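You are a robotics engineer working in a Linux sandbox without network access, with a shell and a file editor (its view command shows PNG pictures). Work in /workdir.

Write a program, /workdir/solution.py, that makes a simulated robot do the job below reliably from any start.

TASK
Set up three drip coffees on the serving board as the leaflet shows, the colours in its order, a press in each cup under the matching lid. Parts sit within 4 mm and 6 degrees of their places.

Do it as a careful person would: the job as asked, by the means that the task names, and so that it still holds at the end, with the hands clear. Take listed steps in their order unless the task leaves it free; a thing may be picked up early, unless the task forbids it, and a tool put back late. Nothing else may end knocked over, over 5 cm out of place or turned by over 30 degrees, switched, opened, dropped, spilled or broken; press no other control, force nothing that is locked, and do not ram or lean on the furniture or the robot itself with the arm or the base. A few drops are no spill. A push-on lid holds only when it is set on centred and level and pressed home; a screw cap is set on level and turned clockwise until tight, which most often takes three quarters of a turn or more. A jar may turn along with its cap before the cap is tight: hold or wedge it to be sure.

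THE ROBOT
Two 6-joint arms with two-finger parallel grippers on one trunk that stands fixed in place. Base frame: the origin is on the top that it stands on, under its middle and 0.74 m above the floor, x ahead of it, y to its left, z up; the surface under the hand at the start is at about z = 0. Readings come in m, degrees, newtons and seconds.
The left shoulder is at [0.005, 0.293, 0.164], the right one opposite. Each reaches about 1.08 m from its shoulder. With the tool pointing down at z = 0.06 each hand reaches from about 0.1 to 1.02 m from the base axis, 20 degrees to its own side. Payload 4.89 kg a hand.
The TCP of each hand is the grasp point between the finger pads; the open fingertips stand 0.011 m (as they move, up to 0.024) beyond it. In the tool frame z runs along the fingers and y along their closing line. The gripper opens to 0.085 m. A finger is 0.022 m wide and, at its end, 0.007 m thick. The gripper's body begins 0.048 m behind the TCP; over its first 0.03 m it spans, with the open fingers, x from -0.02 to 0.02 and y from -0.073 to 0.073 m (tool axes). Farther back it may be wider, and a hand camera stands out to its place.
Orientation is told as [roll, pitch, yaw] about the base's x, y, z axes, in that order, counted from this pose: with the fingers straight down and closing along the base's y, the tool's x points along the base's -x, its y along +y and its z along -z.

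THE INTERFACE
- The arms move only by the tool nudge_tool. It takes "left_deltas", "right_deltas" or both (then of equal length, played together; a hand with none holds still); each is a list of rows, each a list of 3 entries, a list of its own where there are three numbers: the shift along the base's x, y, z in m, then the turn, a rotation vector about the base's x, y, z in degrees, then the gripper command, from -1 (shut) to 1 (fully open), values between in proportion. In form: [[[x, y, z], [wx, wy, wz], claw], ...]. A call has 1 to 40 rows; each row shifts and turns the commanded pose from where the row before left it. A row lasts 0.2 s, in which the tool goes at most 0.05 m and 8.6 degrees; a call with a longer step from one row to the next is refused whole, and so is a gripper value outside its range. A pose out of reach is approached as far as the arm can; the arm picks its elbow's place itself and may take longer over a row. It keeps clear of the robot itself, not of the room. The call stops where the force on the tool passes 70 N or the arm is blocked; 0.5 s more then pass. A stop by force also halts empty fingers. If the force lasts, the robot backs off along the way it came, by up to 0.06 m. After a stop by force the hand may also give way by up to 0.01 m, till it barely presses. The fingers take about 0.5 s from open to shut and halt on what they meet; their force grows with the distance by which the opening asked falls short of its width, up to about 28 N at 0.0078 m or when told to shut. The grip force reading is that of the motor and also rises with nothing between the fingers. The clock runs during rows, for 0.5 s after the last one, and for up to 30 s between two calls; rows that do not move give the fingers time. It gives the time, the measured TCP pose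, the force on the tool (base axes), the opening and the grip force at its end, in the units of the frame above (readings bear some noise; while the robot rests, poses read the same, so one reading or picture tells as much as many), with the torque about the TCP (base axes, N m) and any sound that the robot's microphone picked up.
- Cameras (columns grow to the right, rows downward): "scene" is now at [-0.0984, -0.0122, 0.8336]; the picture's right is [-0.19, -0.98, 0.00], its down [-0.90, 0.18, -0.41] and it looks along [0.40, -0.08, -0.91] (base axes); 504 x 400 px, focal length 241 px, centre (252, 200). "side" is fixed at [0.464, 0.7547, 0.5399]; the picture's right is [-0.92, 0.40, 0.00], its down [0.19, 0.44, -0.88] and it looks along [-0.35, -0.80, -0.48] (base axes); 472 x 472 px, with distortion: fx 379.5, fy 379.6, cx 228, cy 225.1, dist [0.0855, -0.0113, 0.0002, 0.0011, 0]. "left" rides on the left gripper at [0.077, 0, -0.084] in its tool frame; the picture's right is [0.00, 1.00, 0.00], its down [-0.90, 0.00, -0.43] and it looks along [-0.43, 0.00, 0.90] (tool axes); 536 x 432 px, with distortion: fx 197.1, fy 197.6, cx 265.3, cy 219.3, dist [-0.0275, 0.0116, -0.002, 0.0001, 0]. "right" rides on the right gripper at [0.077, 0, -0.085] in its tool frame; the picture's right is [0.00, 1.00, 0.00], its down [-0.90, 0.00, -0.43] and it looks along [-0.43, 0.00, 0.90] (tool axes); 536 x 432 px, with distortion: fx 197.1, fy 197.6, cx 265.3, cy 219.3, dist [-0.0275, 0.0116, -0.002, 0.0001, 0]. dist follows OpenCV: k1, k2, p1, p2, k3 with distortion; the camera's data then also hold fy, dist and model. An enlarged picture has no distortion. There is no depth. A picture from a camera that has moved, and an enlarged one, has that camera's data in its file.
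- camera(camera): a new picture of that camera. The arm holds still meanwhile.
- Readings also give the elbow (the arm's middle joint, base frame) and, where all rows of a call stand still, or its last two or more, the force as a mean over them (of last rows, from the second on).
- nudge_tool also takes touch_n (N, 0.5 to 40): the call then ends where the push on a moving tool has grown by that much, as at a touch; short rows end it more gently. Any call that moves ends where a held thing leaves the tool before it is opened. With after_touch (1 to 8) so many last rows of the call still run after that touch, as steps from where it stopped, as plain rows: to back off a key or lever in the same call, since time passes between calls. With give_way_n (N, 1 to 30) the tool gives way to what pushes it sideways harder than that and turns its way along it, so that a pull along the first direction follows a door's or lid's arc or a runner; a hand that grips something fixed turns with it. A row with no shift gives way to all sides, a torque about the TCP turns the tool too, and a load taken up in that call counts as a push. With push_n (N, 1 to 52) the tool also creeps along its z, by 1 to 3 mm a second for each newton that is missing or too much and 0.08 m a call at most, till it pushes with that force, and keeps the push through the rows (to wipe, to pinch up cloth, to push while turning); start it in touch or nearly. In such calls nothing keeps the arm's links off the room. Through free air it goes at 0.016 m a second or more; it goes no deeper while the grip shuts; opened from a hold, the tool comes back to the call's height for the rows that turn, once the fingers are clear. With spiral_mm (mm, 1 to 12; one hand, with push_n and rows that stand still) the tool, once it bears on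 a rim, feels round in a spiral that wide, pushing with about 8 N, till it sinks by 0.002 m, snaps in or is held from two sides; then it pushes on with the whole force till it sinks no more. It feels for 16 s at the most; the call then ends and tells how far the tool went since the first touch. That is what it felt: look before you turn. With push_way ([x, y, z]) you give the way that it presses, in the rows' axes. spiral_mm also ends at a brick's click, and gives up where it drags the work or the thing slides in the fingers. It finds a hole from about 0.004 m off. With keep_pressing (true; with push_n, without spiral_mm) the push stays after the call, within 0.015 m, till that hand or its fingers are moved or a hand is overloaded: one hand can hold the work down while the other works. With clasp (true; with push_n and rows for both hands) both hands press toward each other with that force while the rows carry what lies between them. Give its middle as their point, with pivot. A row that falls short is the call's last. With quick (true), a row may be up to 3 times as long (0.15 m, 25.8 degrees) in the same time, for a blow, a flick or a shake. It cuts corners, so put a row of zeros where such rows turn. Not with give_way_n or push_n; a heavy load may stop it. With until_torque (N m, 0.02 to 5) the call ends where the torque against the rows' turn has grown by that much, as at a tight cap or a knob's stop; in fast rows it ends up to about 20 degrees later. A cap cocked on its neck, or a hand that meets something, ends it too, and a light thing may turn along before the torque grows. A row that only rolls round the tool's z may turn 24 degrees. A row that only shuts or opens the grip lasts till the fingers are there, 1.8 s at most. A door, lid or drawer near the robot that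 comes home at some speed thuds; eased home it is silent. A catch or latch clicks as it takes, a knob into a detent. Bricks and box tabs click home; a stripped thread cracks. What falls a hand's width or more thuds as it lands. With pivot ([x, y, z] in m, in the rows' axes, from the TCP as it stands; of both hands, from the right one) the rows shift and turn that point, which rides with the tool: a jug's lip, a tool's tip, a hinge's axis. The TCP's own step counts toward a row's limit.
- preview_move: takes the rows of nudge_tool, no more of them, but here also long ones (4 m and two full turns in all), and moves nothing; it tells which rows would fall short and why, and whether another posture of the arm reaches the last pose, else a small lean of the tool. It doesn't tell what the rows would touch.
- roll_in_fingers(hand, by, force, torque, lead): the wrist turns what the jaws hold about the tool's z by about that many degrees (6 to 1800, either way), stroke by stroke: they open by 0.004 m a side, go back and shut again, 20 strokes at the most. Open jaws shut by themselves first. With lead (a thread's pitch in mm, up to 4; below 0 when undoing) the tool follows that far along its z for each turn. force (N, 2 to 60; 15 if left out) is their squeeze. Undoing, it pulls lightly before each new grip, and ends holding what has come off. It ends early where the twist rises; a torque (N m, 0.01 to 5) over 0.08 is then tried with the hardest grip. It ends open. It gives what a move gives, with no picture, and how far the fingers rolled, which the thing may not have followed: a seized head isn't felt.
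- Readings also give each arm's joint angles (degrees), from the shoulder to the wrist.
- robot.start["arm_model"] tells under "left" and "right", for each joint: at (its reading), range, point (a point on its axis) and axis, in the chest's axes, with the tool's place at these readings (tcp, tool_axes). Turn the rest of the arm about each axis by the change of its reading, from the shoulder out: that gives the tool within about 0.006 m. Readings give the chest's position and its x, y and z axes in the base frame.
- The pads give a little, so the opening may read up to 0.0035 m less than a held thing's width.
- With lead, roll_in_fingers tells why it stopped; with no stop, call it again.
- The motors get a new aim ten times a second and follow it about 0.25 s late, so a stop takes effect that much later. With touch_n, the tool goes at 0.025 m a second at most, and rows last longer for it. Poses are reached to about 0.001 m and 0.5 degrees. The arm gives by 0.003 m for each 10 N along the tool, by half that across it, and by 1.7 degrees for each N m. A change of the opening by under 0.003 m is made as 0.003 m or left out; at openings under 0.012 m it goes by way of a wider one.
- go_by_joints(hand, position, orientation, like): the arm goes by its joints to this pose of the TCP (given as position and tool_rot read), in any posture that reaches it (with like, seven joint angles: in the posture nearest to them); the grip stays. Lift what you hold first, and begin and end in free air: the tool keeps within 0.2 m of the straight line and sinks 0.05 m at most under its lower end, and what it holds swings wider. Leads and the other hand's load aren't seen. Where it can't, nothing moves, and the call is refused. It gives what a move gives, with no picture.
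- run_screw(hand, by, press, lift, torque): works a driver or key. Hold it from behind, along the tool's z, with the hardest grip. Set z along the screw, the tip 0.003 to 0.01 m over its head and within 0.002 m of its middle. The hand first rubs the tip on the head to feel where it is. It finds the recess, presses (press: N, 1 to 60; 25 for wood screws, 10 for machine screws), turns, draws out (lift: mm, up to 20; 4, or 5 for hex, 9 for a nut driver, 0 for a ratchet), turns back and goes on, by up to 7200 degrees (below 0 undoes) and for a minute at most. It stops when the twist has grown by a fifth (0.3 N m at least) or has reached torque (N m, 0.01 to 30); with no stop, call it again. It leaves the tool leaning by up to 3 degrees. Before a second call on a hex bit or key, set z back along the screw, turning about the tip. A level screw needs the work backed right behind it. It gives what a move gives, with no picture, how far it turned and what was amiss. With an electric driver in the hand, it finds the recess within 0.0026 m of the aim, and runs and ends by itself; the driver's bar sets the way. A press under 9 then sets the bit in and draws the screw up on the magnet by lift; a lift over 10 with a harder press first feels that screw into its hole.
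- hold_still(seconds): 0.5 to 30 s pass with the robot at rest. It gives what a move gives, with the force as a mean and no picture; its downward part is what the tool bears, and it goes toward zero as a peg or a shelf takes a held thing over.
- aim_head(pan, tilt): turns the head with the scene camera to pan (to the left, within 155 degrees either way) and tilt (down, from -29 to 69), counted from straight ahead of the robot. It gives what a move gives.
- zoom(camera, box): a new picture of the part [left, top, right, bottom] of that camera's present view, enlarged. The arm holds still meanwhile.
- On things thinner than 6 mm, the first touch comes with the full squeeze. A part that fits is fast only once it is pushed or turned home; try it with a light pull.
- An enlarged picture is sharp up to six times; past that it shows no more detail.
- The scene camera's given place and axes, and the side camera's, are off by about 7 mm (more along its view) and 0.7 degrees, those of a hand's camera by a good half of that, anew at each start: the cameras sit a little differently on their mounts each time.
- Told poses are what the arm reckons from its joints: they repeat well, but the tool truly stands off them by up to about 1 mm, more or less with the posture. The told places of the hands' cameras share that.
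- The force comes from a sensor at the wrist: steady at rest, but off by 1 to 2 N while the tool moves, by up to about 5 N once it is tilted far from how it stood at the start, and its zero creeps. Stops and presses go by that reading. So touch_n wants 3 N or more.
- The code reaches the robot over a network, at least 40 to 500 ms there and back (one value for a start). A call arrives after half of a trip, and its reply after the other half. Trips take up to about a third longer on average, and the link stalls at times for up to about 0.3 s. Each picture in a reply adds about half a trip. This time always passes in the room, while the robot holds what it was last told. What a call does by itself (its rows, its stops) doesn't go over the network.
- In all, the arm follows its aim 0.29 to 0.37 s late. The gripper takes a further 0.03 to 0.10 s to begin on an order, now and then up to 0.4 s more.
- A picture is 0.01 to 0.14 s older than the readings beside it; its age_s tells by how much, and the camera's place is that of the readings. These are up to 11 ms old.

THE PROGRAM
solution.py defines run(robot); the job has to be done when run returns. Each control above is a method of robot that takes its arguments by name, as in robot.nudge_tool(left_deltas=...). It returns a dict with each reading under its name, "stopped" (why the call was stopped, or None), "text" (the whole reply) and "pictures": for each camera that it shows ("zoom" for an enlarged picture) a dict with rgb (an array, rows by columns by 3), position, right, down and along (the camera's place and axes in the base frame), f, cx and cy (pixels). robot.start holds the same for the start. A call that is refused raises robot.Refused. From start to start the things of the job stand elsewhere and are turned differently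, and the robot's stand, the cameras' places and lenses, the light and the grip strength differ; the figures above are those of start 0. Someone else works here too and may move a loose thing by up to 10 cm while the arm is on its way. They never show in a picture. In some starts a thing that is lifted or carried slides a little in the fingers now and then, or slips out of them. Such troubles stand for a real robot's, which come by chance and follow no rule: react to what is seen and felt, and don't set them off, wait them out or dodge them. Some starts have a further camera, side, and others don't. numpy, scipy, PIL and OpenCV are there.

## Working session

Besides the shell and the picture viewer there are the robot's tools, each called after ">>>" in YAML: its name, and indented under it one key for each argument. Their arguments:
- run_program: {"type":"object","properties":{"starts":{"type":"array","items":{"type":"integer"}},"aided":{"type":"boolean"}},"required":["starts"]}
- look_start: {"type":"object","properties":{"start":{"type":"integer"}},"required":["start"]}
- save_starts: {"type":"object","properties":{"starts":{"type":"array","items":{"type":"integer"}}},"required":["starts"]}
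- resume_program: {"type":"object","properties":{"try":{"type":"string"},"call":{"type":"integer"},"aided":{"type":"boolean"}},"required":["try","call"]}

Start 0 reads:
time_s: 0.0
left_position: [0.5583, 0.058, 0.2863]
left_tool_rot: [0.0, 0.0, 0.0]
left_contact_force: [0.0, 0.0, 0.0]
left_wrist_torque: [0.0, 0.0, 0.0]
left_grip_width: 0.0853
left_finger_force: 0.1
left_joint angles: [23.4, 15.3, 0.0, 81.5, 96.7, 90.0, 23.5]
left_elbow: [0.1599, 0.3691, 0.5742]
right_position: [0.2248, -0.7679, 0.3171]
right_tool_rot: [0.0, 0.0, 0.0]
right_contact_force: [0.0, 0.0, 0.0]
right_wrist_torque: [0.0, 0.0, 0.0]
right_grip_width: 0.0853
right_finger_force: 0.0
right_joint angles: [-85.0, -17.9, 0.0, 109.3, 91.3, 90.0, -85.0]
right_elbow: [0.0561, -0.2891, 0.568]
chest position: [0.0, 0.0003, 0.1641]
chest axes: [[1.0, 0.0, 0.0], [0.0, 1.0, 0.0], [0.0, 0.0, 1.0]]
head pan, tilt: [-11.2, 65.9]
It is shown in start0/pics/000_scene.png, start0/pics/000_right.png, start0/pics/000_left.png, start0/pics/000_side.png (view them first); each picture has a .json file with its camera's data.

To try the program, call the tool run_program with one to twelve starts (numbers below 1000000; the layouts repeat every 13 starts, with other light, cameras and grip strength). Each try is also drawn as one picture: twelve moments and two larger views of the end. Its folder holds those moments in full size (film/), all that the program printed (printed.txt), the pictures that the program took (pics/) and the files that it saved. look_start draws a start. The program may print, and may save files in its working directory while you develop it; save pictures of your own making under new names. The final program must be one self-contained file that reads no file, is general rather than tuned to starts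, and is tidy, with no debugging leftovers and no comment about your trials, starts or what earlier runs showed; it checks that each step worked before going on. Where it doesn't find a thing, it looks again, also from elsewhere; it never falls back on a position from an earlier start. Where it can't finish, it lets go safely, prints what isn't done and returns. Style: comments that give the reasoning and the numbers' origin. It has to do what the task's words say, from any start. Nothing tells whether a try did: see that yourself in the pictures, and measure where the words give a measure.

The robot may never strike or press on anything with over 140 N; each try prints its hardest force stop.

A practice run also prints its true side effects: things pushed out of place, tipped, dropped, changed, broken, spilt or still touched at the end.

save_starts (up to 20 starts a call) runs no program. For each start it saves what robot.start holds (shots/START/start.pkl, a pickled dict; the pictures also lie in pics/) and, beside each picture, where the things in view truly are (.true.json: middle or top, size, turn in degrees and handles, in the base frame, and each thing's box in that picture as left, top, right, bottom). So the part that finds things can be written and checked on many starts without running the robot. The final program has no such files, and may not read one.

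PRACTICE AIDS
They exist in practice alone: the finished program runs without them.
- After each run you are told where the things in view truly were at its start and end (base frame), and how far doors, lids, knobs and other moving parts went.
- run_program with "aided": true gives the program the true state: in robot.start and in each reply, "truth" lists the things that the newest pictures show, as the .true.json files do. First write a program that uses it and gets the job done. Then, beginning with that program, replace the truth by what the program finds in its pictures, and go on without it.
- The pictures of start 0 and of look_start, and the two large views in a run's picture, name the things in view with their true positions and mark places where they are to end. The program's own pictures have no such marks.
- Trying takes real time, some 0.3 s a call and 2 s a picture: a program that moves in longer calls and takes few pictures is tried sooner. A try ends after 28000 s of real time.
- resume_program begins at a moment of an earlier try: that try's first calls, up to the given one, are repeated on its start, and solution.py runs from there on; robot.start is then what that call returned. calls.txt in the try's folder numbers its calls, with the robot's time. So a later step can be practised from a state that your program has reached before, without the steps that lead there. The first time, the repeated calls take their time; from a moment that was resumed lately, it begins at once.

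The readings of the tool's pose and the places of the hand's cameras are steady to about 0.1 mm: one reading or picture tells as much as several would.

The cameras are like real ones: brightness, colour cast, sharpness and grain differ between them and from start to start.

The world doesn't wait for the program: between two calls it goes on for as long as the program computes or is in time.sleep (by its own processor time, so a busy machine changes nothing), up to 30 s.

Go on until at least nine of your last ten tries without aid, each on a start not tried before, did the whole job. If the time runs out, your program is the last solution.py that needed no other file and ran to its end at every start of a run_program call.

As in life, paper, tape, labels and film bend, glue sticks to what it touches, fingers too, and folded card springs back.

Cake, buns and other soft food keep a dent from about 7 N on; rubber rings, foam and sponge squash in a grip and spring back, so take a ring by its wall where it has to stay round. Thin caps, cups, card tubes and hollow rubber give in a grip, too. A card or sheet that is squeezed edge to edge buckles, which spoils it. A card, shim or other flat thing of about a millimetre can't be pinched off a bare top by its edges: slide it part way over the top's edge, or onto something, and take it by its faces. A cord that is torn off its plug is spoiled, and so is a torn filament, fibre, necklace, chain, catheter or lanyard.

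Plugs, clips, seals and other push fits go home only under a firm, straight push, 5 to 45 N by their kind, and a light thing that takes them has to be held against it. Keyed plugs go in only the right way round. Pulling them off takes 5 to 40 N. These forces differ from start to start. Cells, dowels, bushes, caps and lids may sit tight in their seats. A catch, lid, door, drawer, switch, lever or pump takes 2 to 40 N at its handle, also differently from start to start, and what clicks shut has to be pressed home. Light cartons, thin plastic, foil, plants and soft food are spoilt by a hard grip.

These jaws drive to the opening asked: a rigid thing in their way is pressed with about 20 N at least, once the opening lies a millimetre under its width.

```bash
cd /workdir; ls -laR . | head -50; for f in start0/pics/*.json; do echo $f; cat $f; echo; done; nproc; free -g; python3 --version
```

```text
.:
total 16
drwxr-xr-x  4 agent agent 4096 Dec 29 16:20 .
drwxr-xr-x 22 root  root  4096 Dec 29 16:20 ..
drwxr-xr-x  2 agent agent 4096 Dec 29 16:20 pics
drwxr-xr-x  3 agent agent 4096 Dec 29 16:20 start0

./pics:
total 8
drwxr-xr-x 2 agent agent 4096 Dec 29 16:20 .
drwxr-xr-x 4 agent agent 4096 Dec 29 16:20 ..

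./start0:
total 12
drwxr-xr-x 3 agent agent 4096 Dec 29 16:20 .
drwxr-xr-x 4 agent agent 4096 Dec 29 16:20 ..
drwxr-xr-x 2 agent agent 4096 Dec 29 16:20 pics

./start0/pics:
total 1116
drwxr-xr-x 2 agent agent   4096 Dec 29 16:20 .
drwxr-xr-x 3 agent agent   4096 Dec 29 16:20 ..
-rw-r--r-- 1 agent agent    274 Jan  1  1970 000_left.json
-rw-r--r-- 1 agent agent 272594 Jan  1  1970 000_left.png
-rw-r--r-- 1 agent agent    269 Jan  1  1970 000_right.json
-rw-r--r-- 1 agent agent 257371 Jan  1  1970 000_right.png
-rw-r--r-- 1 agent agent    201 Jan  1  1970 000_scene.json
-rw-r--r-- 1 agent agent 274239 Jan  1  1970 000_scene.png
-rw-r--r-- 1 agent agent    275 Jan  1  1970 000_side.json
-rw-r--r-- 1 agent agent 310489 Jan  1  1970 000_side.png
start0/pics/000_left.json
{"position": [0.4819, 0.0576, 0.3708], "right": [0.0001, 1.0, -0.0007], "down": [0.9026, 0.0002, 0.4306], "along": [0.4306, -0.0008, -0.9026], "f": 197.1, "cx": 265.3, "cy": 219.3, "fy": 197.6, "dist": [-0.0275, 0.0116, -0.002, 0.0001, 0], "model": "radial", "age_s": 0.053}
start0/pics/000_right.json
{"position": [0.148, -0.7664, 0.4016], "right": [0.0002, 1.0, -0.0006], "down": [0.9028, 0.0001, 0.43], "along": [0.43, -0.0007, -0.9028], "f": 197.1, "cx": 265.3, "cy": 219.3, "fy": 197.6, "dist": [-0.0275, 0.0116, -0.002, 0.0001, 0], "model": "radial", "age_s": 0.04}
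start0/pics/000_scene.json
{"position": [-0.0984, -0.0122, 0.8336], "right": [-0.1944, -0.9809, 0.0], "down": [-0.8958, 0.1775, -0.4076], "along": [0.3998, -0.0792, -0.9132], "f": 240.8, "cx": 252.0, "cy": 200.0, "age_s": 0.031}
start0/pics/000_side.json
{"position": [0.464, 0.7547, 0.5399], "right": [-0.9168, 0.3992, 0.0], "down": [0.1931, 0.4435, -0.8752], "along": [-0.3494, -0.8024, -0.4838], "f": 379.5, "cx": 228.0, "cy": 225.1, "fy": 379.6, "dist": [0.0855, -0.0113, 0.0002, 0.0011, 0], "model": "radial", "age_s": 0.095}
2
               total        used        free      shared  buff/cache   available
Mem:               3           0           3           0           0           3
Swap:              0           0           0
Python 3.13.15
```

View /workdir/start0/pics/000_scene.png

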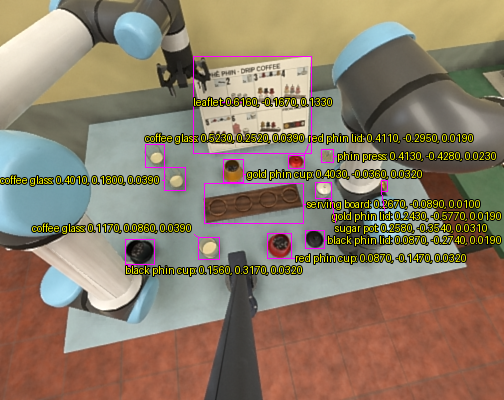

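View /workdir/start0/pics/000_left.png

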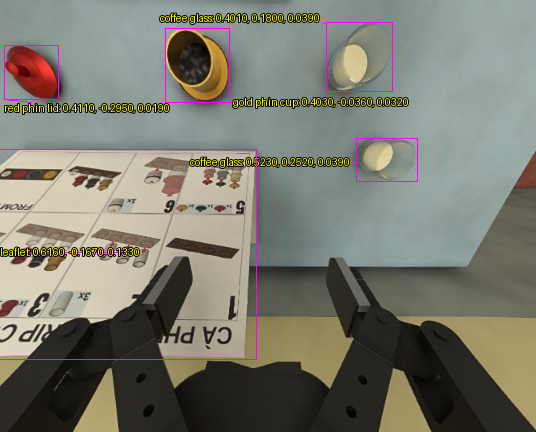

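View /workdir/start0/pics/000_right.png

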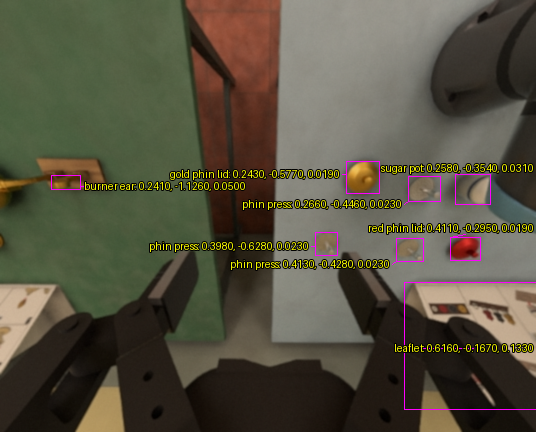

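View /workdir/start0/pics/000_side.png

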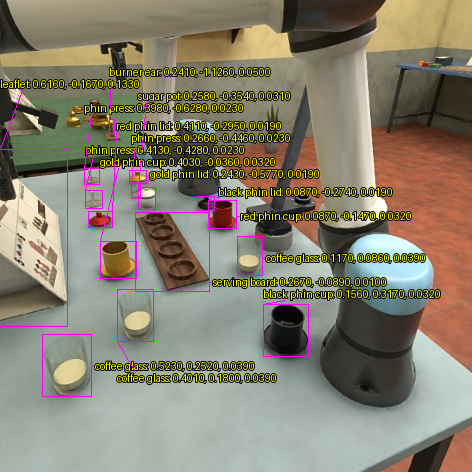

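>>> save_starts:
  starts: [0,1,2,3,4,5,6,7,8,9,10,11,12]

```text
shots/0: start.pkl, pics/000_scene.true.json, pics/000_right.true.json, pics/000_left.true.json, pics/000_side.true.json
shots/1: start.pkl, pics/000_scene.true.json, pics/000_right.true.json, pics/000_left.true.json, pics/000_side.true.json
shots/2: start.pkl, pics/000_scene.true.json, pics/000_right.true.json, pics/000_left.true.json, pics/000_side.true.json
shots/3: start.pkl, pics/000_scene.true.json, pics/000_right.true.json, pics/000_left.true.json, pics/000_side.true.json
shots/4: start.pkl, pics/000_scene.true.json, pics/000_right.true.json, pics/000_left.true.json, pics/000_side.true.json
shots/5: start.pkl, pics/000_scene.true.json, pics/000_right.true.json, pics/000_left.true.json, pics/000_side.true.json
shots/6: start.pkl, pics/000_scene.true.json, pics/000_right.true.json, pics/000_left.true.json, pics/000_side.true.json
shots/7: start.pkl, pics/000_scene.true.json, pics/000_right.true.json, pics/000_left.true.json, pics/000_side.true.json
shots/8: start.pkl, pics/000_scene.true.json, pics/000_right.true.json, pics/000_left.true.json, pics/000_side.true.json
shots/9: start.pkl, pics/000_scene.true.json, pics/000_right.true.json, pics/000_left.true.json, pics/000_side.true.json
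shots/10: start.pkl, pics/000_scene.true.json, pics/000_right.true.json, pics/000_left.true.json, pics/000_side.true.json
shots/11: start.pkl, pics/000_scene.true.json, pics/000_right.true.json, pics/000_left.true.json, pics/000_side.true.json
shots/12: start.pkl, pics/000_scene.true.json, pics/000_right.true.json, pics/000_left.true.json, pics/000_side.true.json
```

```bash
cd /workdir; ls -R shots/0 shots/1; cat shots/0/pics/000_scene.true.json; echo; python3 -c "
import pickle
d=pickle.load(open('shots/0/start.pkl','rb'))
for k,v in d.items():
    if k=='pictures':
        for c,p in v.items(): print(c,{a:(b if a!='rgb' else b.shape) for a,b in p.items()})
    else: print(k,':',v)
"
```

```text
shots/0:
pics
start.pkl

shots/0/pics:
000_left.json
000_left.png
000_left.true.json
000_right.json
000_right.png
000_right.true.json
000_scene.json
000_scene.png
000_scene.true.json
000_side.json
000_side.png
000_side.true.json

shots/1:
pics
start.pkl

shots/1/pics:
000_left.json
000_left.png
000_left.true.json
000_right.json
000_right.png
000_right.true.json
000_scene.json
000_scene.png
000_scene.true.json
000_side.json
000_side.png
000_side.true.json
{"time_s": 0.0, "things": [{"name": "serving board", "centre": [0.267, -0.089, 0.01], "size": [0.36, 0.1, 0.02], "yaw": -91.0, "tilt": 0, "foot_top_z": [0.0, 0.02], "box": [204, 183, 303, 223]}, {"name": "coffee glass", "centre": [0.523, 0.252, 0.039], "size": [0.059, 0.059, 0.078], "yaw": -136.0, "tilt": 0, "foot_top_z": [0.0, 0.078], "box": [145, 144, 164, 167]}, {"name": "gold phin cup", "centre": [0.403, -0.036, 0.032], "size": [0.08, 0.08, 0.064], "yaw": -134.0, "tilt": 0, "foot_top_z": [0.0, 0.064], "box": [223, 159, 243, 182]}, {"name": "phin press", "centre": [0.413, -0.428, 0.023], "size": [0.051, 0.051, 0.046], "yaw":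 -4.0, "tilt": 0, "foot_top_z": [0.0, 0.046], "box": [321, 149, 333, 162]}, {"name": "gold phin lid", "centre": [0.243, -0.577, 0.019], "size": [0.063, 0.063, 0.037], "yaw": 49.0, "tilt": 0, "foot_top_z": [0.0, 0.037], "box": [381, 180, 387, 191]}, {"name": "coffee glass", "centre": [0.401, 0.18, 0.039], "size": [0.059, 0.059, 0.078], "yaw": 109.0, "tilt": 0, "foot_top_z": [0.0, 0.078], "box": [164, 167, 185, 190]}, {"name": "black phin cup", "centre": [0.156, 0.317, 0.032], "size": [0.08, 0.08, 0.064], "yaw": -84.0, "tilt": 0, "foot_top_z": [0.0, 0.064], "box": [125, 239, 154, 264]}, {"name": "phin press", "centre": [0.266, -0.446, 0.023], "size": [0.051, 0.051, 0.046], "yaw": 77.0, "tilt": 0, "foot_top_z": [0.0, 0.046]}, {"name": "black phin lid", "centre": [0.087, -0.274, 0.019], "size": [0.063, 0.063, 0.037], "yaw": 97.0, "tilt": 0, "foot_top_z": [0.0, 0.037], "box": [305, 230, 324, 248]}, {"name": "coffee glass", "centre": [0.117, 0.086, 0.039], "size": [0.059, 0.059, 0.078], "yaw": -10.0, "tilt": 0, "foot_top_z": [0.0, 0.078], "box": [198, 237, 219, 259]}, {"name": "red phin cup", "centre": [0.087, -0.147, 0.032], "size": [0.08, 0.08, 0.064], "yaw": 50.0, "tilt": 0, "foot_top_z": [0.0, 0.064], "box": [267, 233, 291, 258]}, {"name": "phin press", "centre": [0.398, -0.628, 0.023], "size": [0.051, 0.051, 0.046], "yaw": 58.0, "tilt": 0, "foot_top_z": [0.0, 0.046]}, {"name": "red phin lid", "centre": [0.411, -0.295, 0.019], "size": [0.063, 0.063, 0.037], "yaw": -46.0, "tilt": 0, "foot_top_z": [0.0, 0.037], "box": [288, 155, 304, 168]}, {"name": "sugar pot", "centre": [0.258, -0.354, 0.031], "size": [0.052, 0.052, 0.061], "yaw": 126.0, "tilt": 0, "foot_top_z": [0.0, 0.061], "box": [315, 182, 331, 198]}, {"name": "leaflet", "centre": [0.616, -0.167, 0.133], "size": [0.42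, 0.193, 0.265], "yaw": -90.0, "tilt": 0, "foot_top_z": [0.0, 0.265], "box": [193, 56, 311, 153]}, {"name": "burner ear", "centre": [0.241, -1.126, 0.05], "size": [0.039, 0.011, 0.085], "yaw": 90.0, "tilt": 1, "foot_top_z": [0.008, 0.093]}]}
stopped : None
text : time_s: 0.0
left_position: [0.5583, 0.058, 0.2863]
left_tool_rot: [0.0, 0.0, 0.0]
left_contact_force: [0.0, 0.0, 0.0]
left_wrist_torque: [0.0, 0.0, 0.0]
left_grip_width: 0.0853
left_finger_force: 0.1
left_joint angles: [23.4, 15.3, 0.0, 81.5, 96.7, 90.0, 23.5]
left_elbow: [0.1599, 0.3691, 0.5742]
right_position: [0.2248, -0.7679, 0.3171]
right_tool_rot: [0.0, 0.0, 0.0]
right_contact_force: [0.0, 0.0, 0.0]
right_wrist_torque: [0.0, 0.0, 0.0]
right_grip_width: 0.0853
right_finger_force: 0.0
right_joint angles: [-85.0, -17.9, 0.0, 109.3, 91.3, 90.0, -85.0]
right_elbow: [0.0561, -0.2891, 0.568]
chest position: [0.0, 0.0003, 0.1641]
chest axes: [[1.0, 0.0, 0.0], [0.0, 1.0, 0.0], [0.0, 0.0, 1.0]]
head pan, tilt: [-11.2, 65.9]
time_s : 0.0
left_position : [0.5583, 0.058, 0.2863]
left_tool_rot : [0.0, 0.0, 0.0]
left_contact_force : [0.0, 0.0, 0.0]
left_wrist_torque : [0.0, 0.0, 0.0]
left_grip_width : 0.0853
left_finger_force : 0.1
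left_joint angles : [23.4, 15.3, 0.0, 81.5, 96.7, 90.0, 23.5]
left_elbow : [0.1599, 0.3691, 0.5742]
right_position : [0.2248, -0.7679, 0.3171]
right_tool_rot : [0.0, 0.0, 0.0]
right_contact_force : [0.0, 0.0, 0.0]
right_wrist_torque : [0.0, 0.0, 0.0]
right_grip_width : 0.0853
right_finger_force : 0.0
right_joint angles : [-85.0, -17.9, 0.0, 109.3, 91.3, 90.0, -85.0]
right_elbow : [0.0561, -0.2891, 0.568]
chest position : [0.0, 0.0003, 0.1641]
chest axes : [[1.0, 0.0, 0.0], [0.0, 1.0, 0.0], [0.0, 0.0, 1.0]]
head pan, tilt : [-11.2, 65.9]
scene {'position': array([-0.0984, -0.0122,  0.8336]), 'right': array([-0.1944, -0.9809,  0.    ]), 'down': array([-0.8958,  0.1775, -0.4076]), 'along': array([ 0.3998, -0.0792, -0.9132]), 'f': 240.8, 'cx': 252.0, 'cy': 200.0, 'age_s': 0.031, 'rgb': (400, 504, 3)}
right {'position': array([ 0.148 , -0.7664,  0.4016]), 'right': array([ 2.e-04,  1.e+00, -6.e-04]), 'down': array([9.028e-01, 1.000e-04, 4.300e-01]), 'along': array([ 4.300e-01, -7.000e-04, -9.028e-01]), 'f': 197.1, 'cx': 265.3, 'cy': 219.3, 'fy': 197.6, 'dist': array([-0.0275,  0.0116, -0.002 ,  0.0001,  0.    ]), 'model': 'radial', 'age_s': 0.04, 'rgb': (432, 536, 3)}
left {'position': array([0.4819, 0.0576, 0.3708]), 'right': array([ 1.e-04,  1.e+00, -7.e-04]), 'down': array([9.026e-01, 2.000e-04, 4.306e-01]), 'along': array([ 4.306e-01, -8.000e-04, -9.026e-01]), 'f': 197.1, 'cx': 265.3, 'cy': 219.3, 'fy': 197.6, 'dist': array([-0.0275,  0.0116, -0.002 ,  0.0001,  0.    ]), 'model': 'radial', 'age_s': 0.053, 'rgb': (432, 536, 3)}
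side {'position': array([0.464 , 0.7547, 0.5399]), 'right': array([-0.9168,  0.3992,  0.    ]), 'down': array([ 0.1931,  0.4435, -0.8752]), 'along': array([-0.3494, -0.8024, -0.4838]), 'f': 379.5, 'cx': 228.0, 'cy': 225.1, 'fy': 379.6, 'dist': array([ 0.0855, -0.0113,  0.0002,  0.0011,  0.    ]), 'model': 'radial', 'age_s': 0.095, 'rgb': (472, 472, 3)}
arm_model : {'left': {'at': [23.45, 15.26, 0.0, 81.45, 96.73, 90.0, 23.45], 'range': [[-170.0, 170.0], [-95.0, 112.0], [0.0, 0.0], [2.0, 164.0], [-66.0, 273.0], [-170.0, 170.0], [-175.0, 175.0]], 'point': [[0.06, 0.42, 0.0], [0.0051, 0.2934, 0.0], [0.0051, 0.2934, 0.0], [0.1598, 0.3691, 0.41], [0.517, 0.2141, 0.3642], [0.4665, 0.0976, 0.3642], [0.5582, 0.0578, 0.2642]], 'axis': [[0.0, 0.0, -1.0], [0.3979, 0.9174, 0.0], [0.0, 0.0, 0.0], [0.3979, 0.9174, 0.0], [-0.3979, -0.9174, 0.0], [0.9174, -0.3979, 0.0002], [-0.0002, 0.0001, 1.0]], 'slides': [False, False, False, False, False, False, False], 'tcp': [0.5583, 0.0578, 0.1222], 'tool_axes': [[-1.0, -0.0001, -0.0002], [-0.0001, 1.0, -0.0001], [0.0002, -0.0001, -1.0]]}, 'right': {'at': [-85.02, -17.95, 0.0, 109.27, 91.32, 90.02, -85.02], 'range': [[-170.0, 170.0], [-95.0, 112.0], [0.0, 0.0], [2.0, 164.0], [-66.0, 273.0], [-170.0, 170.0], [-175.0, 175.0]], 'point': [[0.06, -0.42, 0.0], [0.1975, -0.408, 0.0], [0.1975, -0.408, 0.0], [0.0556, -0.2889, 0.4044], [0.0896, -0.6793, 0.3953], [0.2161, -0.6683, 0.3953], [0.2248, -0.7679, 0.2953]], 'axis': [[0.0, 0.0, 1.0], [0.9962, 0.0868, 0.0], [0.0, 0.0, 0.0], [0.9962, 0.0868, 0.0], [-0.9962, -0.0868, 0.0], [-0.0868, 0.9962, 0.0001], [-0.0004, 0.0001, -1.0]], 'slides': [False, False, False, False, False, False, False], 'tcp': [0.2247, -0.7679, 0.1532], 'tool_axes': [[-1.0, 0.0001, 0.0004], [0.0001, 1.0, 0.0001], [-0.0004, 0.0001, -1.0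]]}}
```

```bash
cd /workdir; mkdir -p dev view; cat > dev/overview.py <<'E'
import pickle, json, glob, numpy as np, cv2
ims=[]
for s in range(13):
    d=pickle.load(open(f'shots/{s}/start.pkl','rb'))
    print('==',s, list(d['pictures']), 'L',d['left_position'],d['left_tool_rot'],'R',d['right_position'],d['right_tool_rot'],d['head pan, tilt'], d['chest position'])
    print('   scene',d['pictures']['scene']['position'],d['pictures']['scene']['f'],d['pictures']['scene']['rgb'].shape,'hand',d['pictures']['left']['f'],d['pictures']['left']['rgb'].shape, d['arm_model']['left']['point'][0], d['arm_model']['right']['point'][0])
    seen={}
    for f in glob.glob(f'shots/{s}/pics/*.true.json'):
        for t in json.load(open(f))['things']:
            seen[(t['name'],tuple(t['centre']))]=t
    for k in sorted(seen): 
        t=seen[k]; print('    ',t['name'],t['centre'],t['size'],t['yaw'], {a:b for a,b in t.items() if a not in('name','centre','size','yaw','tilt','foot_top_z','box')})
E
python3 dev/overview.py
```

```text
== 0 ['scene', 'right', 'left', 'side'] L [0.5583, 0.058, 0.2863] [0.0, 0.0, 0.0] R [0.2248, -0.7679, 0.3171] [0.0, 0.0, 0.0] [-11.2, 65.9] [0.0, 0.0003, 0.1641]
   scene [-0.0984 -0.0122  0.8336] 240.8 (400, 504, 3) hand 197.1 (432, 536, 3) [0.06, 0.42, 0.0] [0.06, -0.42, 0.0]
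     black phin cup [0.156, 0.317, 0.032] [0.08, 0.08, 0.064] -84.0 {}
     black phin lid [0.087, -0.274, 0.019] [0.063, 0.063, 0.037] 97.0 {}
     burner ear [0.241, -1.126, 0.05] [0.039, 0.011, 0.085] 90.0 {}
     coffee glass [0.117, 0.086, 0.039] [0.059, 0.059, 0.078] -10.0 {}
     coffee glass [0.401, 0.18, 0.039] [0.059, 0.059, 0.078] 109.0 {}
     coffee glass [0.523, 0.252, 0.039] [0.059, 0.059, 0.078] -136.0 {}
     gold phin cup [0.403, -0.036, 0.032] [0.08, 0.08, 0.064] -134.0 {}
     gold phin lid [0.243, -0.577, 0.019] [0.063, 0.063, 0.037] 49.0 {}
     leaflet [0.616, -0.167, 0.133] [0.42, 0.193, 0.265] -90.0 {}
     phin press [0.266, -0.446, 0.023] [0.051, 0.051, 0.046] 77.0 {}
     phin press [0.398, -0.628, 0.023] [0.051, 0.051, 0.046] 58.0 {}
     phin press [0.413, -0.428, 0.023] [0.051, 0.051, 0.046] -4.0 {}
     red phin cup [0.087, -0.147, 0.032] [0.08, 0.08, 0.064] 50.0 {}
     red phin lid [0.411, -0.295, 0.019] [0.063, 0.063, 0.037] -46.0 {}
     serving board [0.267, -0.089, 0.01] [0.36, 0.1, 0.02] -91.0 {}
     sugar pot [0.258, -0.354, 0.031] [0.052, 0.052, 0.061] 126.0 {}
== 1 ['scene', 'right', 'left', 'side'] L [0.6375, 0.4349, 0.2651] [0.0, 0.0, 0.0] R [0.5488, -0.1146, 0.3215] [0.0, 0.1, 0.0] [5.8, 67.5] [0.0001, 0.0001, 0.1641]
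   scene [-0.0997  0.0062  0.8319] 211.8 (400, 504, 3) hand 197.1 (432, 536, 3) [0.06, 0.42, 0.0] [0.06, -0.42, 0.0]
     black phin cup [0.394, 0.523, 0.032] [0.08, 0.08, 0.064] 0.0 {}
     black phin lid [0.457, -0.175, 0.019] [0.063, 0.063, 0.037] -53.0 {}
     coffee glass [0.189, 0.353, 0.039] [0.059, 0.059, 0.078] 135.0 {}
     coffee glass [0.26, 0.52, 0.039] [0.059, 0.059, 0.078] 47.0 {}
     coffee glass [0.298, 0.325, 0.039] [0.059, 0.059, 0.078] -6.0 {}
     gold phin cup [0.416, 0.367, 0.032] [0.08, 0.08, 0.064] 37.0 {}
     gold phin lid [0.053, -0.189, 0.019] [0.063, 0.063, 0.037] 90.0 {}
     leaflet [0.62, 0.087, 0.133] [0.42, 0.193, 0.265] -90.0 {}
     phin press [0.163, -0.344, 0.023] [0.051, 0.051, 0.046] -100.0 {}
     phin press [0.309, -0.233, 0.023] [0.051, 0.051, 0.046] -67.0 {}
     phin press [0.388, -0.276, 0.023] [0.051, 0.051, 0.046] 80.0 {}
     red phin cup [0.307, 0.175, 0.032] [0.08, 0.08, 0.064] -151.0 {}
     red phin lid [0.318, -0.43, 0.019] [0.063, 0.063, 0.037] -10.0 {}
     serving board [0.15, 0.077, 0.01] [0.36, 0.1, 0.02] 94.0 {}
     sugar pot [0.306, -0.07, 0.031] [0.052, 0.052, 0.061] -39.0 {}
== 2 ['scene', 'right', 'left', 'side'] L [0.4205, 0.5435, 0.314] [0.1, 0.1, 0.0] R [0.6538, -0.2824, 0.2725] [0.0, -0.1, -0.1] [12.1, 64.1] [-0.0, -0.0001, 0.1641]
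   scene [-0.0961  0.0137  0.8357] 241.6 (400, 504, 3) hand 197.1 (432, 536, 3) [0.06, 0.42, 0.0] [0.06, -0.42, 0.0]
     black phin cup [0.26, 0.448, 0.032] [0.08, 0.08, 0.064] -23.0 {}
     black phin lid [0.135, -0.2, 0.019] [0.063, 0.063, 0.037] -93.0 {}
     coffee glass [0.101, 0.262, 0.039] [0.059, 0.059, 0.078] 163.0 {}
     coffee glass [0.17, 0.573, 0.039] [0.059, 0.059, 0.078] 176.0 {}
     coffee glass [0.474, 0.396, 0.039] [0.059, 0.059, 0.078] -120.0 {}
     gold phin cup [0.445, 0.261, 0.032] [0.08, 0.08, 0.064] 134.0 {}
     gold phin lid [0.305, -0.18, 0.019] [0.063, 0.063, 0.037] 33.0 {}
     leaflet [0.648, -0.007, 0.133] [0.42, 0.193, 0.265] -86.0 {}
     phin press [0.107, 0.124, 0.023] [0.051, 0.051, 0.046] -161.0 {}
     phin press [0.178, -0.355, 0.023] [0.051, 0.051, 0.046] -162.0 {}
     phin press [0.488, -0.329, 0.023] [0.051, 0.051, 0.046] 74.0 {}
     red phin cup [0.456, 0.054, 0.032] [0.08, 0.08, 0.064] -62.0 {}
     red phin lid [0.439, -0.103, 0.019] [0.063, 0.063, 0.037] 120.0 {}
     serving board [0.255, 0.088, 0.01] [0.36, 0.1, 0.02] -87.0 {}
     sugar pot [0.357, 0.034, 0.031] [0.052, 0.052, 0.061] 92.0 {}
== 3 ['scene', 'right', 'left', 'side'] L [0.5584, 0.055, 0.2741] [0.0, -0.1, 0.0] R [0.4727, -0.5147, 0.3047] [-0.2, -0.1, 0.0] [-10.8, 65.8] [0.0002, -0.0002, 0.1638]
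   scene [-0.0981 -0.0118  0.8338] 255.1 (400, 504, 3) hand 197.1 (432, 536, 3) [0.06, 0.42, 0.0] [0.06, -0.42, 0.0]
     black phin cup [0.463, 0.275, 0.032] [0.08, 0.08, 0.064] 96.0 {}
     black phin lid [0.466, -0.408, 0.019] [0.063, 0.063, 0.037] -22.0 {}
     coffee glass [0.176, 0.257, 0.039] [0.059, 0.059, 0.078] 91.0 {}
     coffee glass [0.209, 0.093, 0.039] [0.059, 0.059, 0.078] -89.0 {}
     coffee glass [0.311, 0.379, 0.039] [0.059, 0.059, 0.078] -173.0 {}
     gold phin cup [0.315, 0.103, 0.032] [0.08, 0.08, 0.064] -75.0 {}
     gold phin lid [0.004, -0.221, 0.019] [0.063, 0.063, 0.037] -110.0 {}
     leaflet [0.64, -0.088, 0.133] [0.42, 0.193, 0.265] -89.0 {}
     phin press [0.111, -0.236, 0.023] [0.051, 0.051, 0.046] -40.0 {}
     phin press [0.179, -0.492, 0.023] [0.051, 0.051, 0.046] 160.0 {}
     phin press [0.291, -0.406, 0.023] [0.051, 0.051, 0.046] 91.0 {}
     red phin cup [0.423, -0.034, 0.032] [0.08, 0.08, 0.064] 23.0 {}
     red phin lid [0.254, -0.593, 0.019] [0.063, 0.063, 0.037] -15.0 {}
     serving board [0.252, -0.149, 0.01] [0.36, 0.1, 0.02] -94.0 {}
     sugar pot [0.426, -0.26, 0.031] [0.052, 0.052, 0.061] 56.0 {}
== 4 ['scene', 'right', 'left', 'side'] L [0.5193, 0.4655, 0.3172] [0.0, 0.0, 0.0] R [0.4741, -0.0223, 0.2775] [0.0, -0.1, 0.0] [5.2, 65.3] [-0.0001, -0.0001, 0.1639]
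   scene [-0.0964  0.0058  0.8343] 209.0 (400, 504, 3) hand 197.1 (432, 536, 3) [0.06, 0.42, 0.0] [0.06, -0.42, 0.0]
     black phin cup [0.396, 0.55, 0.032] [0.08, 0.08, 0.064] 107.0 {}
     black phin lid [0.162, -0.349, 0.019] [0.063, 0.063, 0.037] -87.0 {}
     coffee glass [0.271, 0.465, 0.039] [0.059, 0.059, 0.078] 179.0 {}
     coffee glass [0.304, 0.306, 0.039] [0.059, 0.059, 0.078] 106.0 {}
     coffee glass [0.461, 0.375, 0.039] [0.059, 0.059, 0.078] 73.0 {}
     gold phin cup [0.435, 0.27, 0.032] [0.08, 0.08, 0.064] 83.0 {}
     gold phin lid [0.37, -0.319, 0.019] [0.063, 0.063, 0.037] 179.0 {}
     leaflet [0.655, 0.057, 0.133] [0.42, 0.193, 0.265] -93.0 {}
     phin press [0.241, -0.151, 0.023] [0.051, 0.051, 0.046] 79.0 {}
     phin press [0.376, -0.16, 0.023] [0.051, 0.051, 0.046] 131.0 {}
     phin press [0.45, -0.071, 0.023] [0.051, 0.051, 0.046] 58.0 {}
     red phin cup [0.425, 0.071, 0.032] [0.08, 0.08, 0.064] -94.0 {}
     red phin lid [0.197, -0.246, 0.019] [0.063, 0.063, 0.037] -148.0 {}
     serving board [0.15, 0.106, 0.01] [0.36, 0.1, 0.02] 80.0 {}
     sugar pot [0.28, 0.162, 0.031] [0.052, 0.052, 0.061] 108.0 {}
== 5 ['scene', 'right', 'left', 'side'] L [0.4331, 0.6482, 0.3132] [0.0, 0.0, -0.1] R [0.474, 0.0284, 0.2766] [0.0, 0.0, 0.0] [12.7, 65.0] [-0.0002, -0.0001, 0.164]
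   scene [-0.0974  0.0141  0.8346] 216.3 (400, 504, 3) hand 197.1 (432, 536, 3) [0.06, 0.42, 0.0] [0.06, -0.42, 0.0]
     black phin cup [0.45, 0.551, 0.032] [0.08, 0.08, 0.064] 20.0 {}
     black phin lid [0.357, -0.192, 0.019] [0.063, 0.063, 0.037] 80.0 {}
     coffee glass [0.04, 0.169, 0.039] [0.059, 0.059, 0.078] 99.0 {}
     coffee glass [0.246, 0.362, 0.039] [0.059, 0.059, 0.078] -89.0 {}
     coffee glass [0.383, 0.433, 0.039] [0.059, 0.059, 0.078] 177.0 {}
     gold phin cup [0.363, 0.317, 0.032] [0.08, 0.08, 0.064] 152.0 {}
     gold phin lid [0.361, -0.075, 0.019] [0.063, 0.063, 0.037] -23.0 {}
     leaflet [0.646, 0.078, 0.133] [0.42, 0.193, 0.265] -86.0 {}
     phin press [0.116, -0.005, 0.023] [0.051, 0.051, 0.046] 116.0 {}
     phin press [0.162, -0.34, 0.023] [0.051, 0.051, 0.046] -179.0 {}
     phin press [0.233, -0.219, 0.023] [0.051, 0.051, 0.046] -59.0 {}
     red phin cup [0.422, 0.159, 0.032] [0.08, 0.08, 0.064] 147.0 {}
     red phin lid [0.124, -0.098, 0.019] [0.063, 0.063, 0.037] 86.0 {}
     serving board [0.239, 0.088, 0.01] [0.36, 0.1, 0.02] -89.0 {}
     sugar pot [0.401, 0.028, 0.031] [0.052, 0.052, 0.061] 5.0 {}
== 6 ['scene', 'right', 'left', 'side'] L [0.5254, 0.1964, 0.3023] [0.0, 0.0, -0.1] R [0.5137, -0.2253, 0.2722] [0.0, -0.1, 0.0] [-0.2, 62.1] [-0.0, -0.0002, 0.164]
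   scene [-9.200e-02 -3.000e-04  8.379e-01] 209.2 (400, 504, 3) hand 197.1 (432, 536, 3) [0.06, 0.42, 0.0] [0.06, -0.42, 0.0]
     black phin cup [0.296, 0.4, 0.032] [0.08, 0.08, 0.064] -150.0 {}
     black phin lid [0.427, -0.24, 0.019] [0.063, 0.063, 0.037] 116.0 {}
     coffee glass [0.151, 0.122, 0.039] [0.059, 0.059, 0.078] -63.0 {}
     coffee glass [0.161, 0.287, 0.039] [0.059, 0.059, 0.078] 135.0 {}
     coffee glass [0.441, 0.322, 0.039] [0.059, 0.059, 0.078] 2.0 {}
     gold phin cup [0.411, 0.205, 0.032] [0.08, 0.08, 0.064] 172.0 {}
     gold phin lid [0.137, -0.011, 0.019] [0.063, 0.063, 0.037] 50.0 {}
     leaflet [0.642, 0.027, 0.133] [0.42, 0.193, 0.265] -91.0 {}
     phin press [0.276, -0.366, 0.023] [0.051, 0.051, 0.046] -149.0 {}
     phin press [0.324, -0.528, 0.023] [0.051, 0.051, 0.046] 72.0 {}
     phin press [0.328, -0.227, 0.023] [0.051, 0.051, 0.046] -146.0 {}
     red phin cup [0.426, 0.092, 0.032] [0.08, 0.08, 0.064] 87.0 {}
     red phin lid [0.384, -0.418, 0.019] [0.063, 0.063, 0.037] 53.0 {}
     serving board [0.286, 0.026, 0.01] [0.36, 0.1, 0.02] -94.0 {}
     sugar pot [0.465, -0.09, 0.031] [0.052, 0.052, 0.061] -125.0 {}
== 7 ['scene', 'right', 'left', 'side'] L [0.7084, 0.3465, 0.2393] [0.0, 0.0, -0.1] R [0.5985, -0.2356, 0.2864] [0.0, 0.0, 0.0] [-10.1, 68.7] [0.0001, -0.0001, 0.1639]
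   scene [-0.1019 -0.0103  0.8306] 188.3 (400, 504, 3) hand 197.1 (432, 536, 3) [0.06, 0.42, 0.0] [0.06, -0.42, 0.0]
     black phin cup [0.304, 0.333, 0.032] [0.08, 0.08, 0.064] -63.0 {}
     black phin lid [0.049, -0.192, 0.019] [0.063, 0.063, 0.037] -47.0 {}
     coffee glass [0.0, 0.164, 0.039] [0.059, 0.059, 0.078] -37.0 {}
     coffee glass [0.337, 0.191, 0.039] [0.059, 0.059, 0.078] 132.0 {}
     coffee glass [0.477, 0.4, 0.039] [0.059, 0.059, 0.078] 51.0 {}
     gold phin cup [0.5, 0.138, 0.032] [0.08, 0.08, 0.064] -87.0 {}
     gold phin lid [0.19, -0.519, 0.019] [0.063, 0.063, 0.037] 65.0 {}
     leaflet [0.667, -0.076, 0.133] [0.42, 0.193, 0.265] -90.0 {}
     phin press [0.23, -0.34, 0.023] [0.051, 0.051, 0.046] -10.0 {}
     phin press [0.326, -0.308, 0.023] [0.051, 0.051, 0.046] 148.0 {}
     phin press [0.327, -0.467, 0.023] [0.051, 0.051, 0.046] 132.0 {}
     red phin cup [0.48, -0.004, 0.032] [0.08, 0.08, 0.064] 32.0 {}
     red phin lid [0.362, -0.2, 0.019] [0.063, 0.063, 0.037] -1.0 {}
     serving board [0.2, 0.004, 0.01] [0.36, 0.1, 0.02] 99.0 {}
     sugar pot [0.468, -0.242, 0.031] [0.052, 0.052, 0.061] 46.0 {}
== 8 ['scene', 'right', 'left', 'side'] L [0.4743, -0.0147, 0.2986] [0.0, 0.0, 0.0] R [0.2212, -0.7399, 0.2719] [-0.1, 0.0, 0.0] [-4.8, 65.1] [-0.0, 0.0, 0.1639]
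   scene [-0.0963 -0.0054  0.8344] 224.2 (400, 504, 3) hand 197.1 (432, 536, 3) [0.06, 0.42, 0.0] [0.06, -0.42, 0.0]
     black phin cup [0.109, 0.115, 0.032] [0.08, 0.08, 0.064] -13.0 {}
     black phin lid [0.383, -0.065, 0.019] [0.063, 0.063, 0.037] 20.0 {}
     burner ear [0.241, -1.126, 0.05] [0.039, 0.011, 0.085] 90.0 {}
     coffee glass [0.15, 0.326, 0.039] [0.059, 0.059, 0.078] -119.0 {}
     coffee glass [0.415, 0.091, 0.039] [0.059, 0.059, 0.078] -81.0 {}
     coffee glass [0.49, 0.273, 0.039] [0.059, 0.059, 0.078] -114.0 {}
     gold phin cup [0.289, 0.39, 0.032] [0.08, 0.08, 0.064] 45.0 {}
     gold phin lid [0.168, -0.518, 0.019] [0.063, 0.063, 0.037] 125.0 {}
     leaflet [0.623, -0.001, 0.133] [0.42, 0.193, 0.265] -84.0 {}
     phin press [0.133, -0.267, 0.023] [0.051, 0.051, 0.046] -1.0 {}
     phin press [0.203, -0.416, 0.023] [0.051, 0.051, 0.046] 158.0 {}
     phin press [0.42, -0.271, 0.023] [0.051, 0.051, 0.046] -62.0 {}
     red phin cup [0.109, -0.074, 0.032] [0.08, 0.08, 0.064] 171.0 {}
     red phin lid [0.367, -0.539, 0.019] [0.063, 0.063, 0.037] -166.0 {}
     serving board [0.262, -0.103, 0.01] [0.36, 0.1, 0.02] -91.0 {}
     sugar pot [0.416, -0.15, 0.031] [0.052, 0.052, 0.061] 175.0 {}
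== 9 ['scene', 'right', 'left', 'side'] L [0.362, 0.4838, 0.2557] [0.0, 0.0, 0.0] R [0.6534, -0.2816, 0.2558] [0.0, 0.0, 0.1] [18.9, 66.5] [-0.0001, 0.0, 0.1641]
   scene [-0.1013  0.02    0.833 ] 214.7 (400, 504, 3) hand 197.1 (432, 536, 3) [0.06, 0.42, 0.0] [0.06, -0.42, 0.0]
     black phin cup [0.476, 0.53, 0.032] [0.08, 0.08, 0.064] -4.0 {}
     black phin lid [0.337, -0.279, 0.019] [0.063, 0.063, 0.037] 111.0 {}
     coffee glass [0.056, 0.234, 0.039] [0.059, 0.059, 0.078] 127.0 {}
     coffee glass [0.184, 0.518, 0.039] [0.059, 0.059, 0.078] 135.0 {}
     coffee glass [0.445, 0.435, 0.039] [0.059, 0.059, 0.078] -6.0 {}
     gold phin cup [0.289, 0.397, 0.032] [0.08, 0.08, 0.064] -166.0 {}
     gold phin lid [0.37, -0.184, 0.019] [0.063, 0.063, 0.037] -170.0 {}
     leaflet [0.643, 0.024, 0.133] [0.42, 0.193, 0.265] -84.0 {}
     phin press [0.159, -0.266, 0.023] [0.051, 0.051, 0.046] 130.0 {}
     phin press [0.212, -0.179, 0.023] [0.051, 0.051, 0.046] -101.0 {}
     phin press [0.426, 0.073, 0.023] [0.051, 0.051, 0.046] -130.0 {}
     red phin cup [0.447, 0.289, 0.032] [0.08, 0.08, 0.064] 41.0 {}
     red phin lid [0.068, -0.101, 0.019] [0.063, 0.063, 0.037] 125.0 {}
     serving board [0.265, 0.102, 0.01] [0.36, 0.1, 0.02] -87.0 {}
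     sugar pot [0.081, 0.129, 0.031] [0.052, 0.052, 0.061] -55.0 {}
== 10 ['scene', 'right', 'left', 'side'] L [0.5876, 0.2409, 0.2377] [0.3, 0.1, -0.1] R [0.6296, -0.2897, 0.2975] [0.0, 0.0, 0.0] [-4.8, 67.2] [0.0001, -0.0, 0.1639]
   scene [-0.0991 -0.0051  0.8322] 257.0 (400, 504, 3) hand 197.1 (432, 536, 3) [0.06, 0.42, 0.0] [0.06, -0.42, 0.0]
     black phin cup [0.343, 0.264, 0.032] [0.08, 0.08, 0.064] 44.0 {}
     black phin lid [0.384, -0.305, 0.019] [0.063, 0.063, 0.037] -39.0 {}
     coffee glass [0.202, 0.275, 0.039] [0.059, 0.059, 0.078] -135.0 {}
     coffee glass [0.222, 0.411, 0.039] [0.059, 0.059, 0.078] 81.0 {}
     coffee glass [0.486, 0.395, 0.039] [0.059, 0.059, 0.078] -57.0 {}
     gold phin cup [0.143, 0.081, 0.032] [0.08, 0.08, 0.064] 97.0 {}
     gold phin lid [0.468, -0.06, 0.019] [0.063, 0.063, 0.037] 107.0 {}
     leaflet [0.649, 0.021, 0.133] [0.42, 0.193, 0.265] -93.0 {}
     phin press [0.048, -0.104, 0.023] [0.051, 0.051, 0.046] 118.0 {}
     phin press [0.06, -0.266, 0.023] [0.051, 0.051, 0.046] -33.0 {}
     phin press [0.421, -0.459, 0.023] [0.051, 0.051, 0.046] 170.0 {}
     red phin cup [0.44, 0.119, 0.032] [0.08, 0.08, 0.064] -28.0 {}
     red phin lid [0.197, -0.474, 0.019] [0.063, 0.063, 0.037] 162.0 {}
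     serving board [0.287, -0.025, 0.01] [0.36, 0.1, 0.02] -99.0 {}
     sugar pot [0.424, -0.177, 0.031] [0.052, 0.052, 0.061] 153.0 {}
== 11 ['scene', 'right', 'left', 'side'] L [0.5381, 0.5812, 0.3] [0.0, 0.0, 0.1] R [0.4666, 0.0912, 0.2666] [0.0, -0.1, 0.0] [19.8, 65.6] [0.0001, -0.0001, 0.164]
   scene [-0.1004  0.0214  0.8339] 229.4 (400, 504, 3) hand 197.1 (432, 536, 3) [0.06, 0.42, 0.0] [0.06, -0.42, 0.0]
     black phin cup [0.357, 0.543, 0.032] [0.08, 0.08, 0.064] 76.0 {}
     black phin lid [0.347, -0.27, 0.019] [0.063, 0.063, 0.037] 55.0 {}
     coffee glass [0.151, 0.535, 0.039] [0.059, 0.059, 0.078] 145.0 {}
     coffee glass [0.177, 0.367, 0.039] [0.059, 0.059, 0.078] -154.0 {}
     coffee glass [0.468, 0.412, 0.039] [0.059, 0.059, 0.078] 18.0 {}
     gold phin cup [0.422, 0.258, 0.032] [0.08, 0.08, 0.064] -88.0 {}
     gold phin lid [0.232, -0.253, 0.019] [0.063, 0.063, 0.037] -127.0 {}
     leaflet [0.645, 0.148, 0.133] [0.42, 0.193, 0.265] -93.0 {}
     phin press [0.063, -0.101, 0.023] [0.051, 0.051, 0.046] 97.0 {}
     phin press [0.406, -0.118, 0.023] [0.051, 0.051, 0.046] 27.0 {}
     phin press [0.445, -0.028, 0.023] [0.051, 0.051, 0.046] -99.0 {}
     red phin cup [0.413, 0.103, 0.032] [0.08, 0.08, 0.064] 158.0 {}
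     red phin lid [0.059, -0.228, 0.019] [0.063, 0.063, 0.037] 123.0 {}
     serving board [0.25, 0.1, 0.01] [0.36, 0.1, 0.02] -90.0 {}
     sugar pot [0.081, 0.13, 0.031] [0.052, 0.052, 0.061] -13.0 {}
== 12 ['scene', 'right', 'left', 'side'] L [0.5416, 0.3744, 0.3352] [-0.1, 0.0, 0.0] R [0.5609, -0.0232, 0.2711] [0.1, -0.1, -0.1] [4.2, 64.0] [-0.0001, 0.0, 0.1641]
   scene [-0.0946  0.0047  0.8357] 239.6 (400, 504, 3) hand 197.1 (432, 536, 3) [0.06, 0.42, 0.0] [0.06, -0.42, 0.0]
     black phin cup [0.504, 0.47, 0.032] [0.08, 0.08, 0.064] -63.0 {}
     black phin lid [0.402, -0.089, 0.019] [0.063, 0.063, 0.037] 91.0 {}
     coffee glass [0.109, 0.148, 0.039] [0.059, 0.059, 0.078] 144.0 {}
     coffee glass [0.287, 0.403, 0.039] [0.059, 0.059, 0.078] -25.0 {}
     coffee glass [0.294, 0.493, 0.039] [0.059, 0.059, 0.078] 168.0 {}
     gold phin cup [0.409, 0.033, 0.032] [0.08, 0.08, 0.064] 104.0 {}
     gold phin lid [0.326, -0.22, 0.019] [0.063, 0.063, 0.037] -82.0 {}
     leaflet [0.657, 0.086, 0.133] [0.42, 0.193, 0.265] -88.0 {}
     phin press [0.149, -0.244, 0.023] [0.051, 0.051, 0.046] -66.0 {}
     phin press [0.223, -0.371, 0.023] [0.051, 0.051, 0.046] -142.0 {}
     phin press [0.502, -0.017, 0.023] [0.051, 0.051, 0.046] -99.0 {}
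     red phin cup [0.428, 0.183, 0.032] [0.08, 0.08, 0.064] -157.0 {}
     red phin lid [0.444, -0.377, 0.019] [0.063, 0.063, 0.037] 62.0 {}
     serving board [0.242, 0.101, 0.01] [0.36, 0.1, 0.02] -91.0 {}
     sugar pot [0.41, -0.244, 0.031] [0.052, 0.052, 0.061] -95.0 {}
```

```bash
cd /workdir; cat > dev/mont.py <<'E'
import pickle, numpy as np, cv2, sys
def tile(ims,n):
    h=max(i.shape[0] for i in ims); w=max(i.shape[1] for i in ims)
    rows=(len(ims)+n-1)//n
    o=np.zeros((rows*h,n*w,3),np.uint8)
    for k,i in enumerate(ims): o[k//n*h:k//n*h+i.shape[0],k%n*w:k%n*w+i.shape[1]]=i
    return o
if __name__=='__main__':
    ims=[pickle.load(open(f'shots/{s}/start.pkl','rb'))['pictures']['scene']['rgb'] for s in range(12)]
    cv2.imwrite('view/m.png',tile(ims,4)[...,::-1])
E
python3 dev/mont.py; python3 -c "import numpy,scipy,cv2,PIL;print(numpy.__version__,scipy.__version__,cv2.__version__,PIL.__version__)"; pip list 2>/dev/null
```

```text
2.3.5 1.16.1 4.12.0 12.3.0
```

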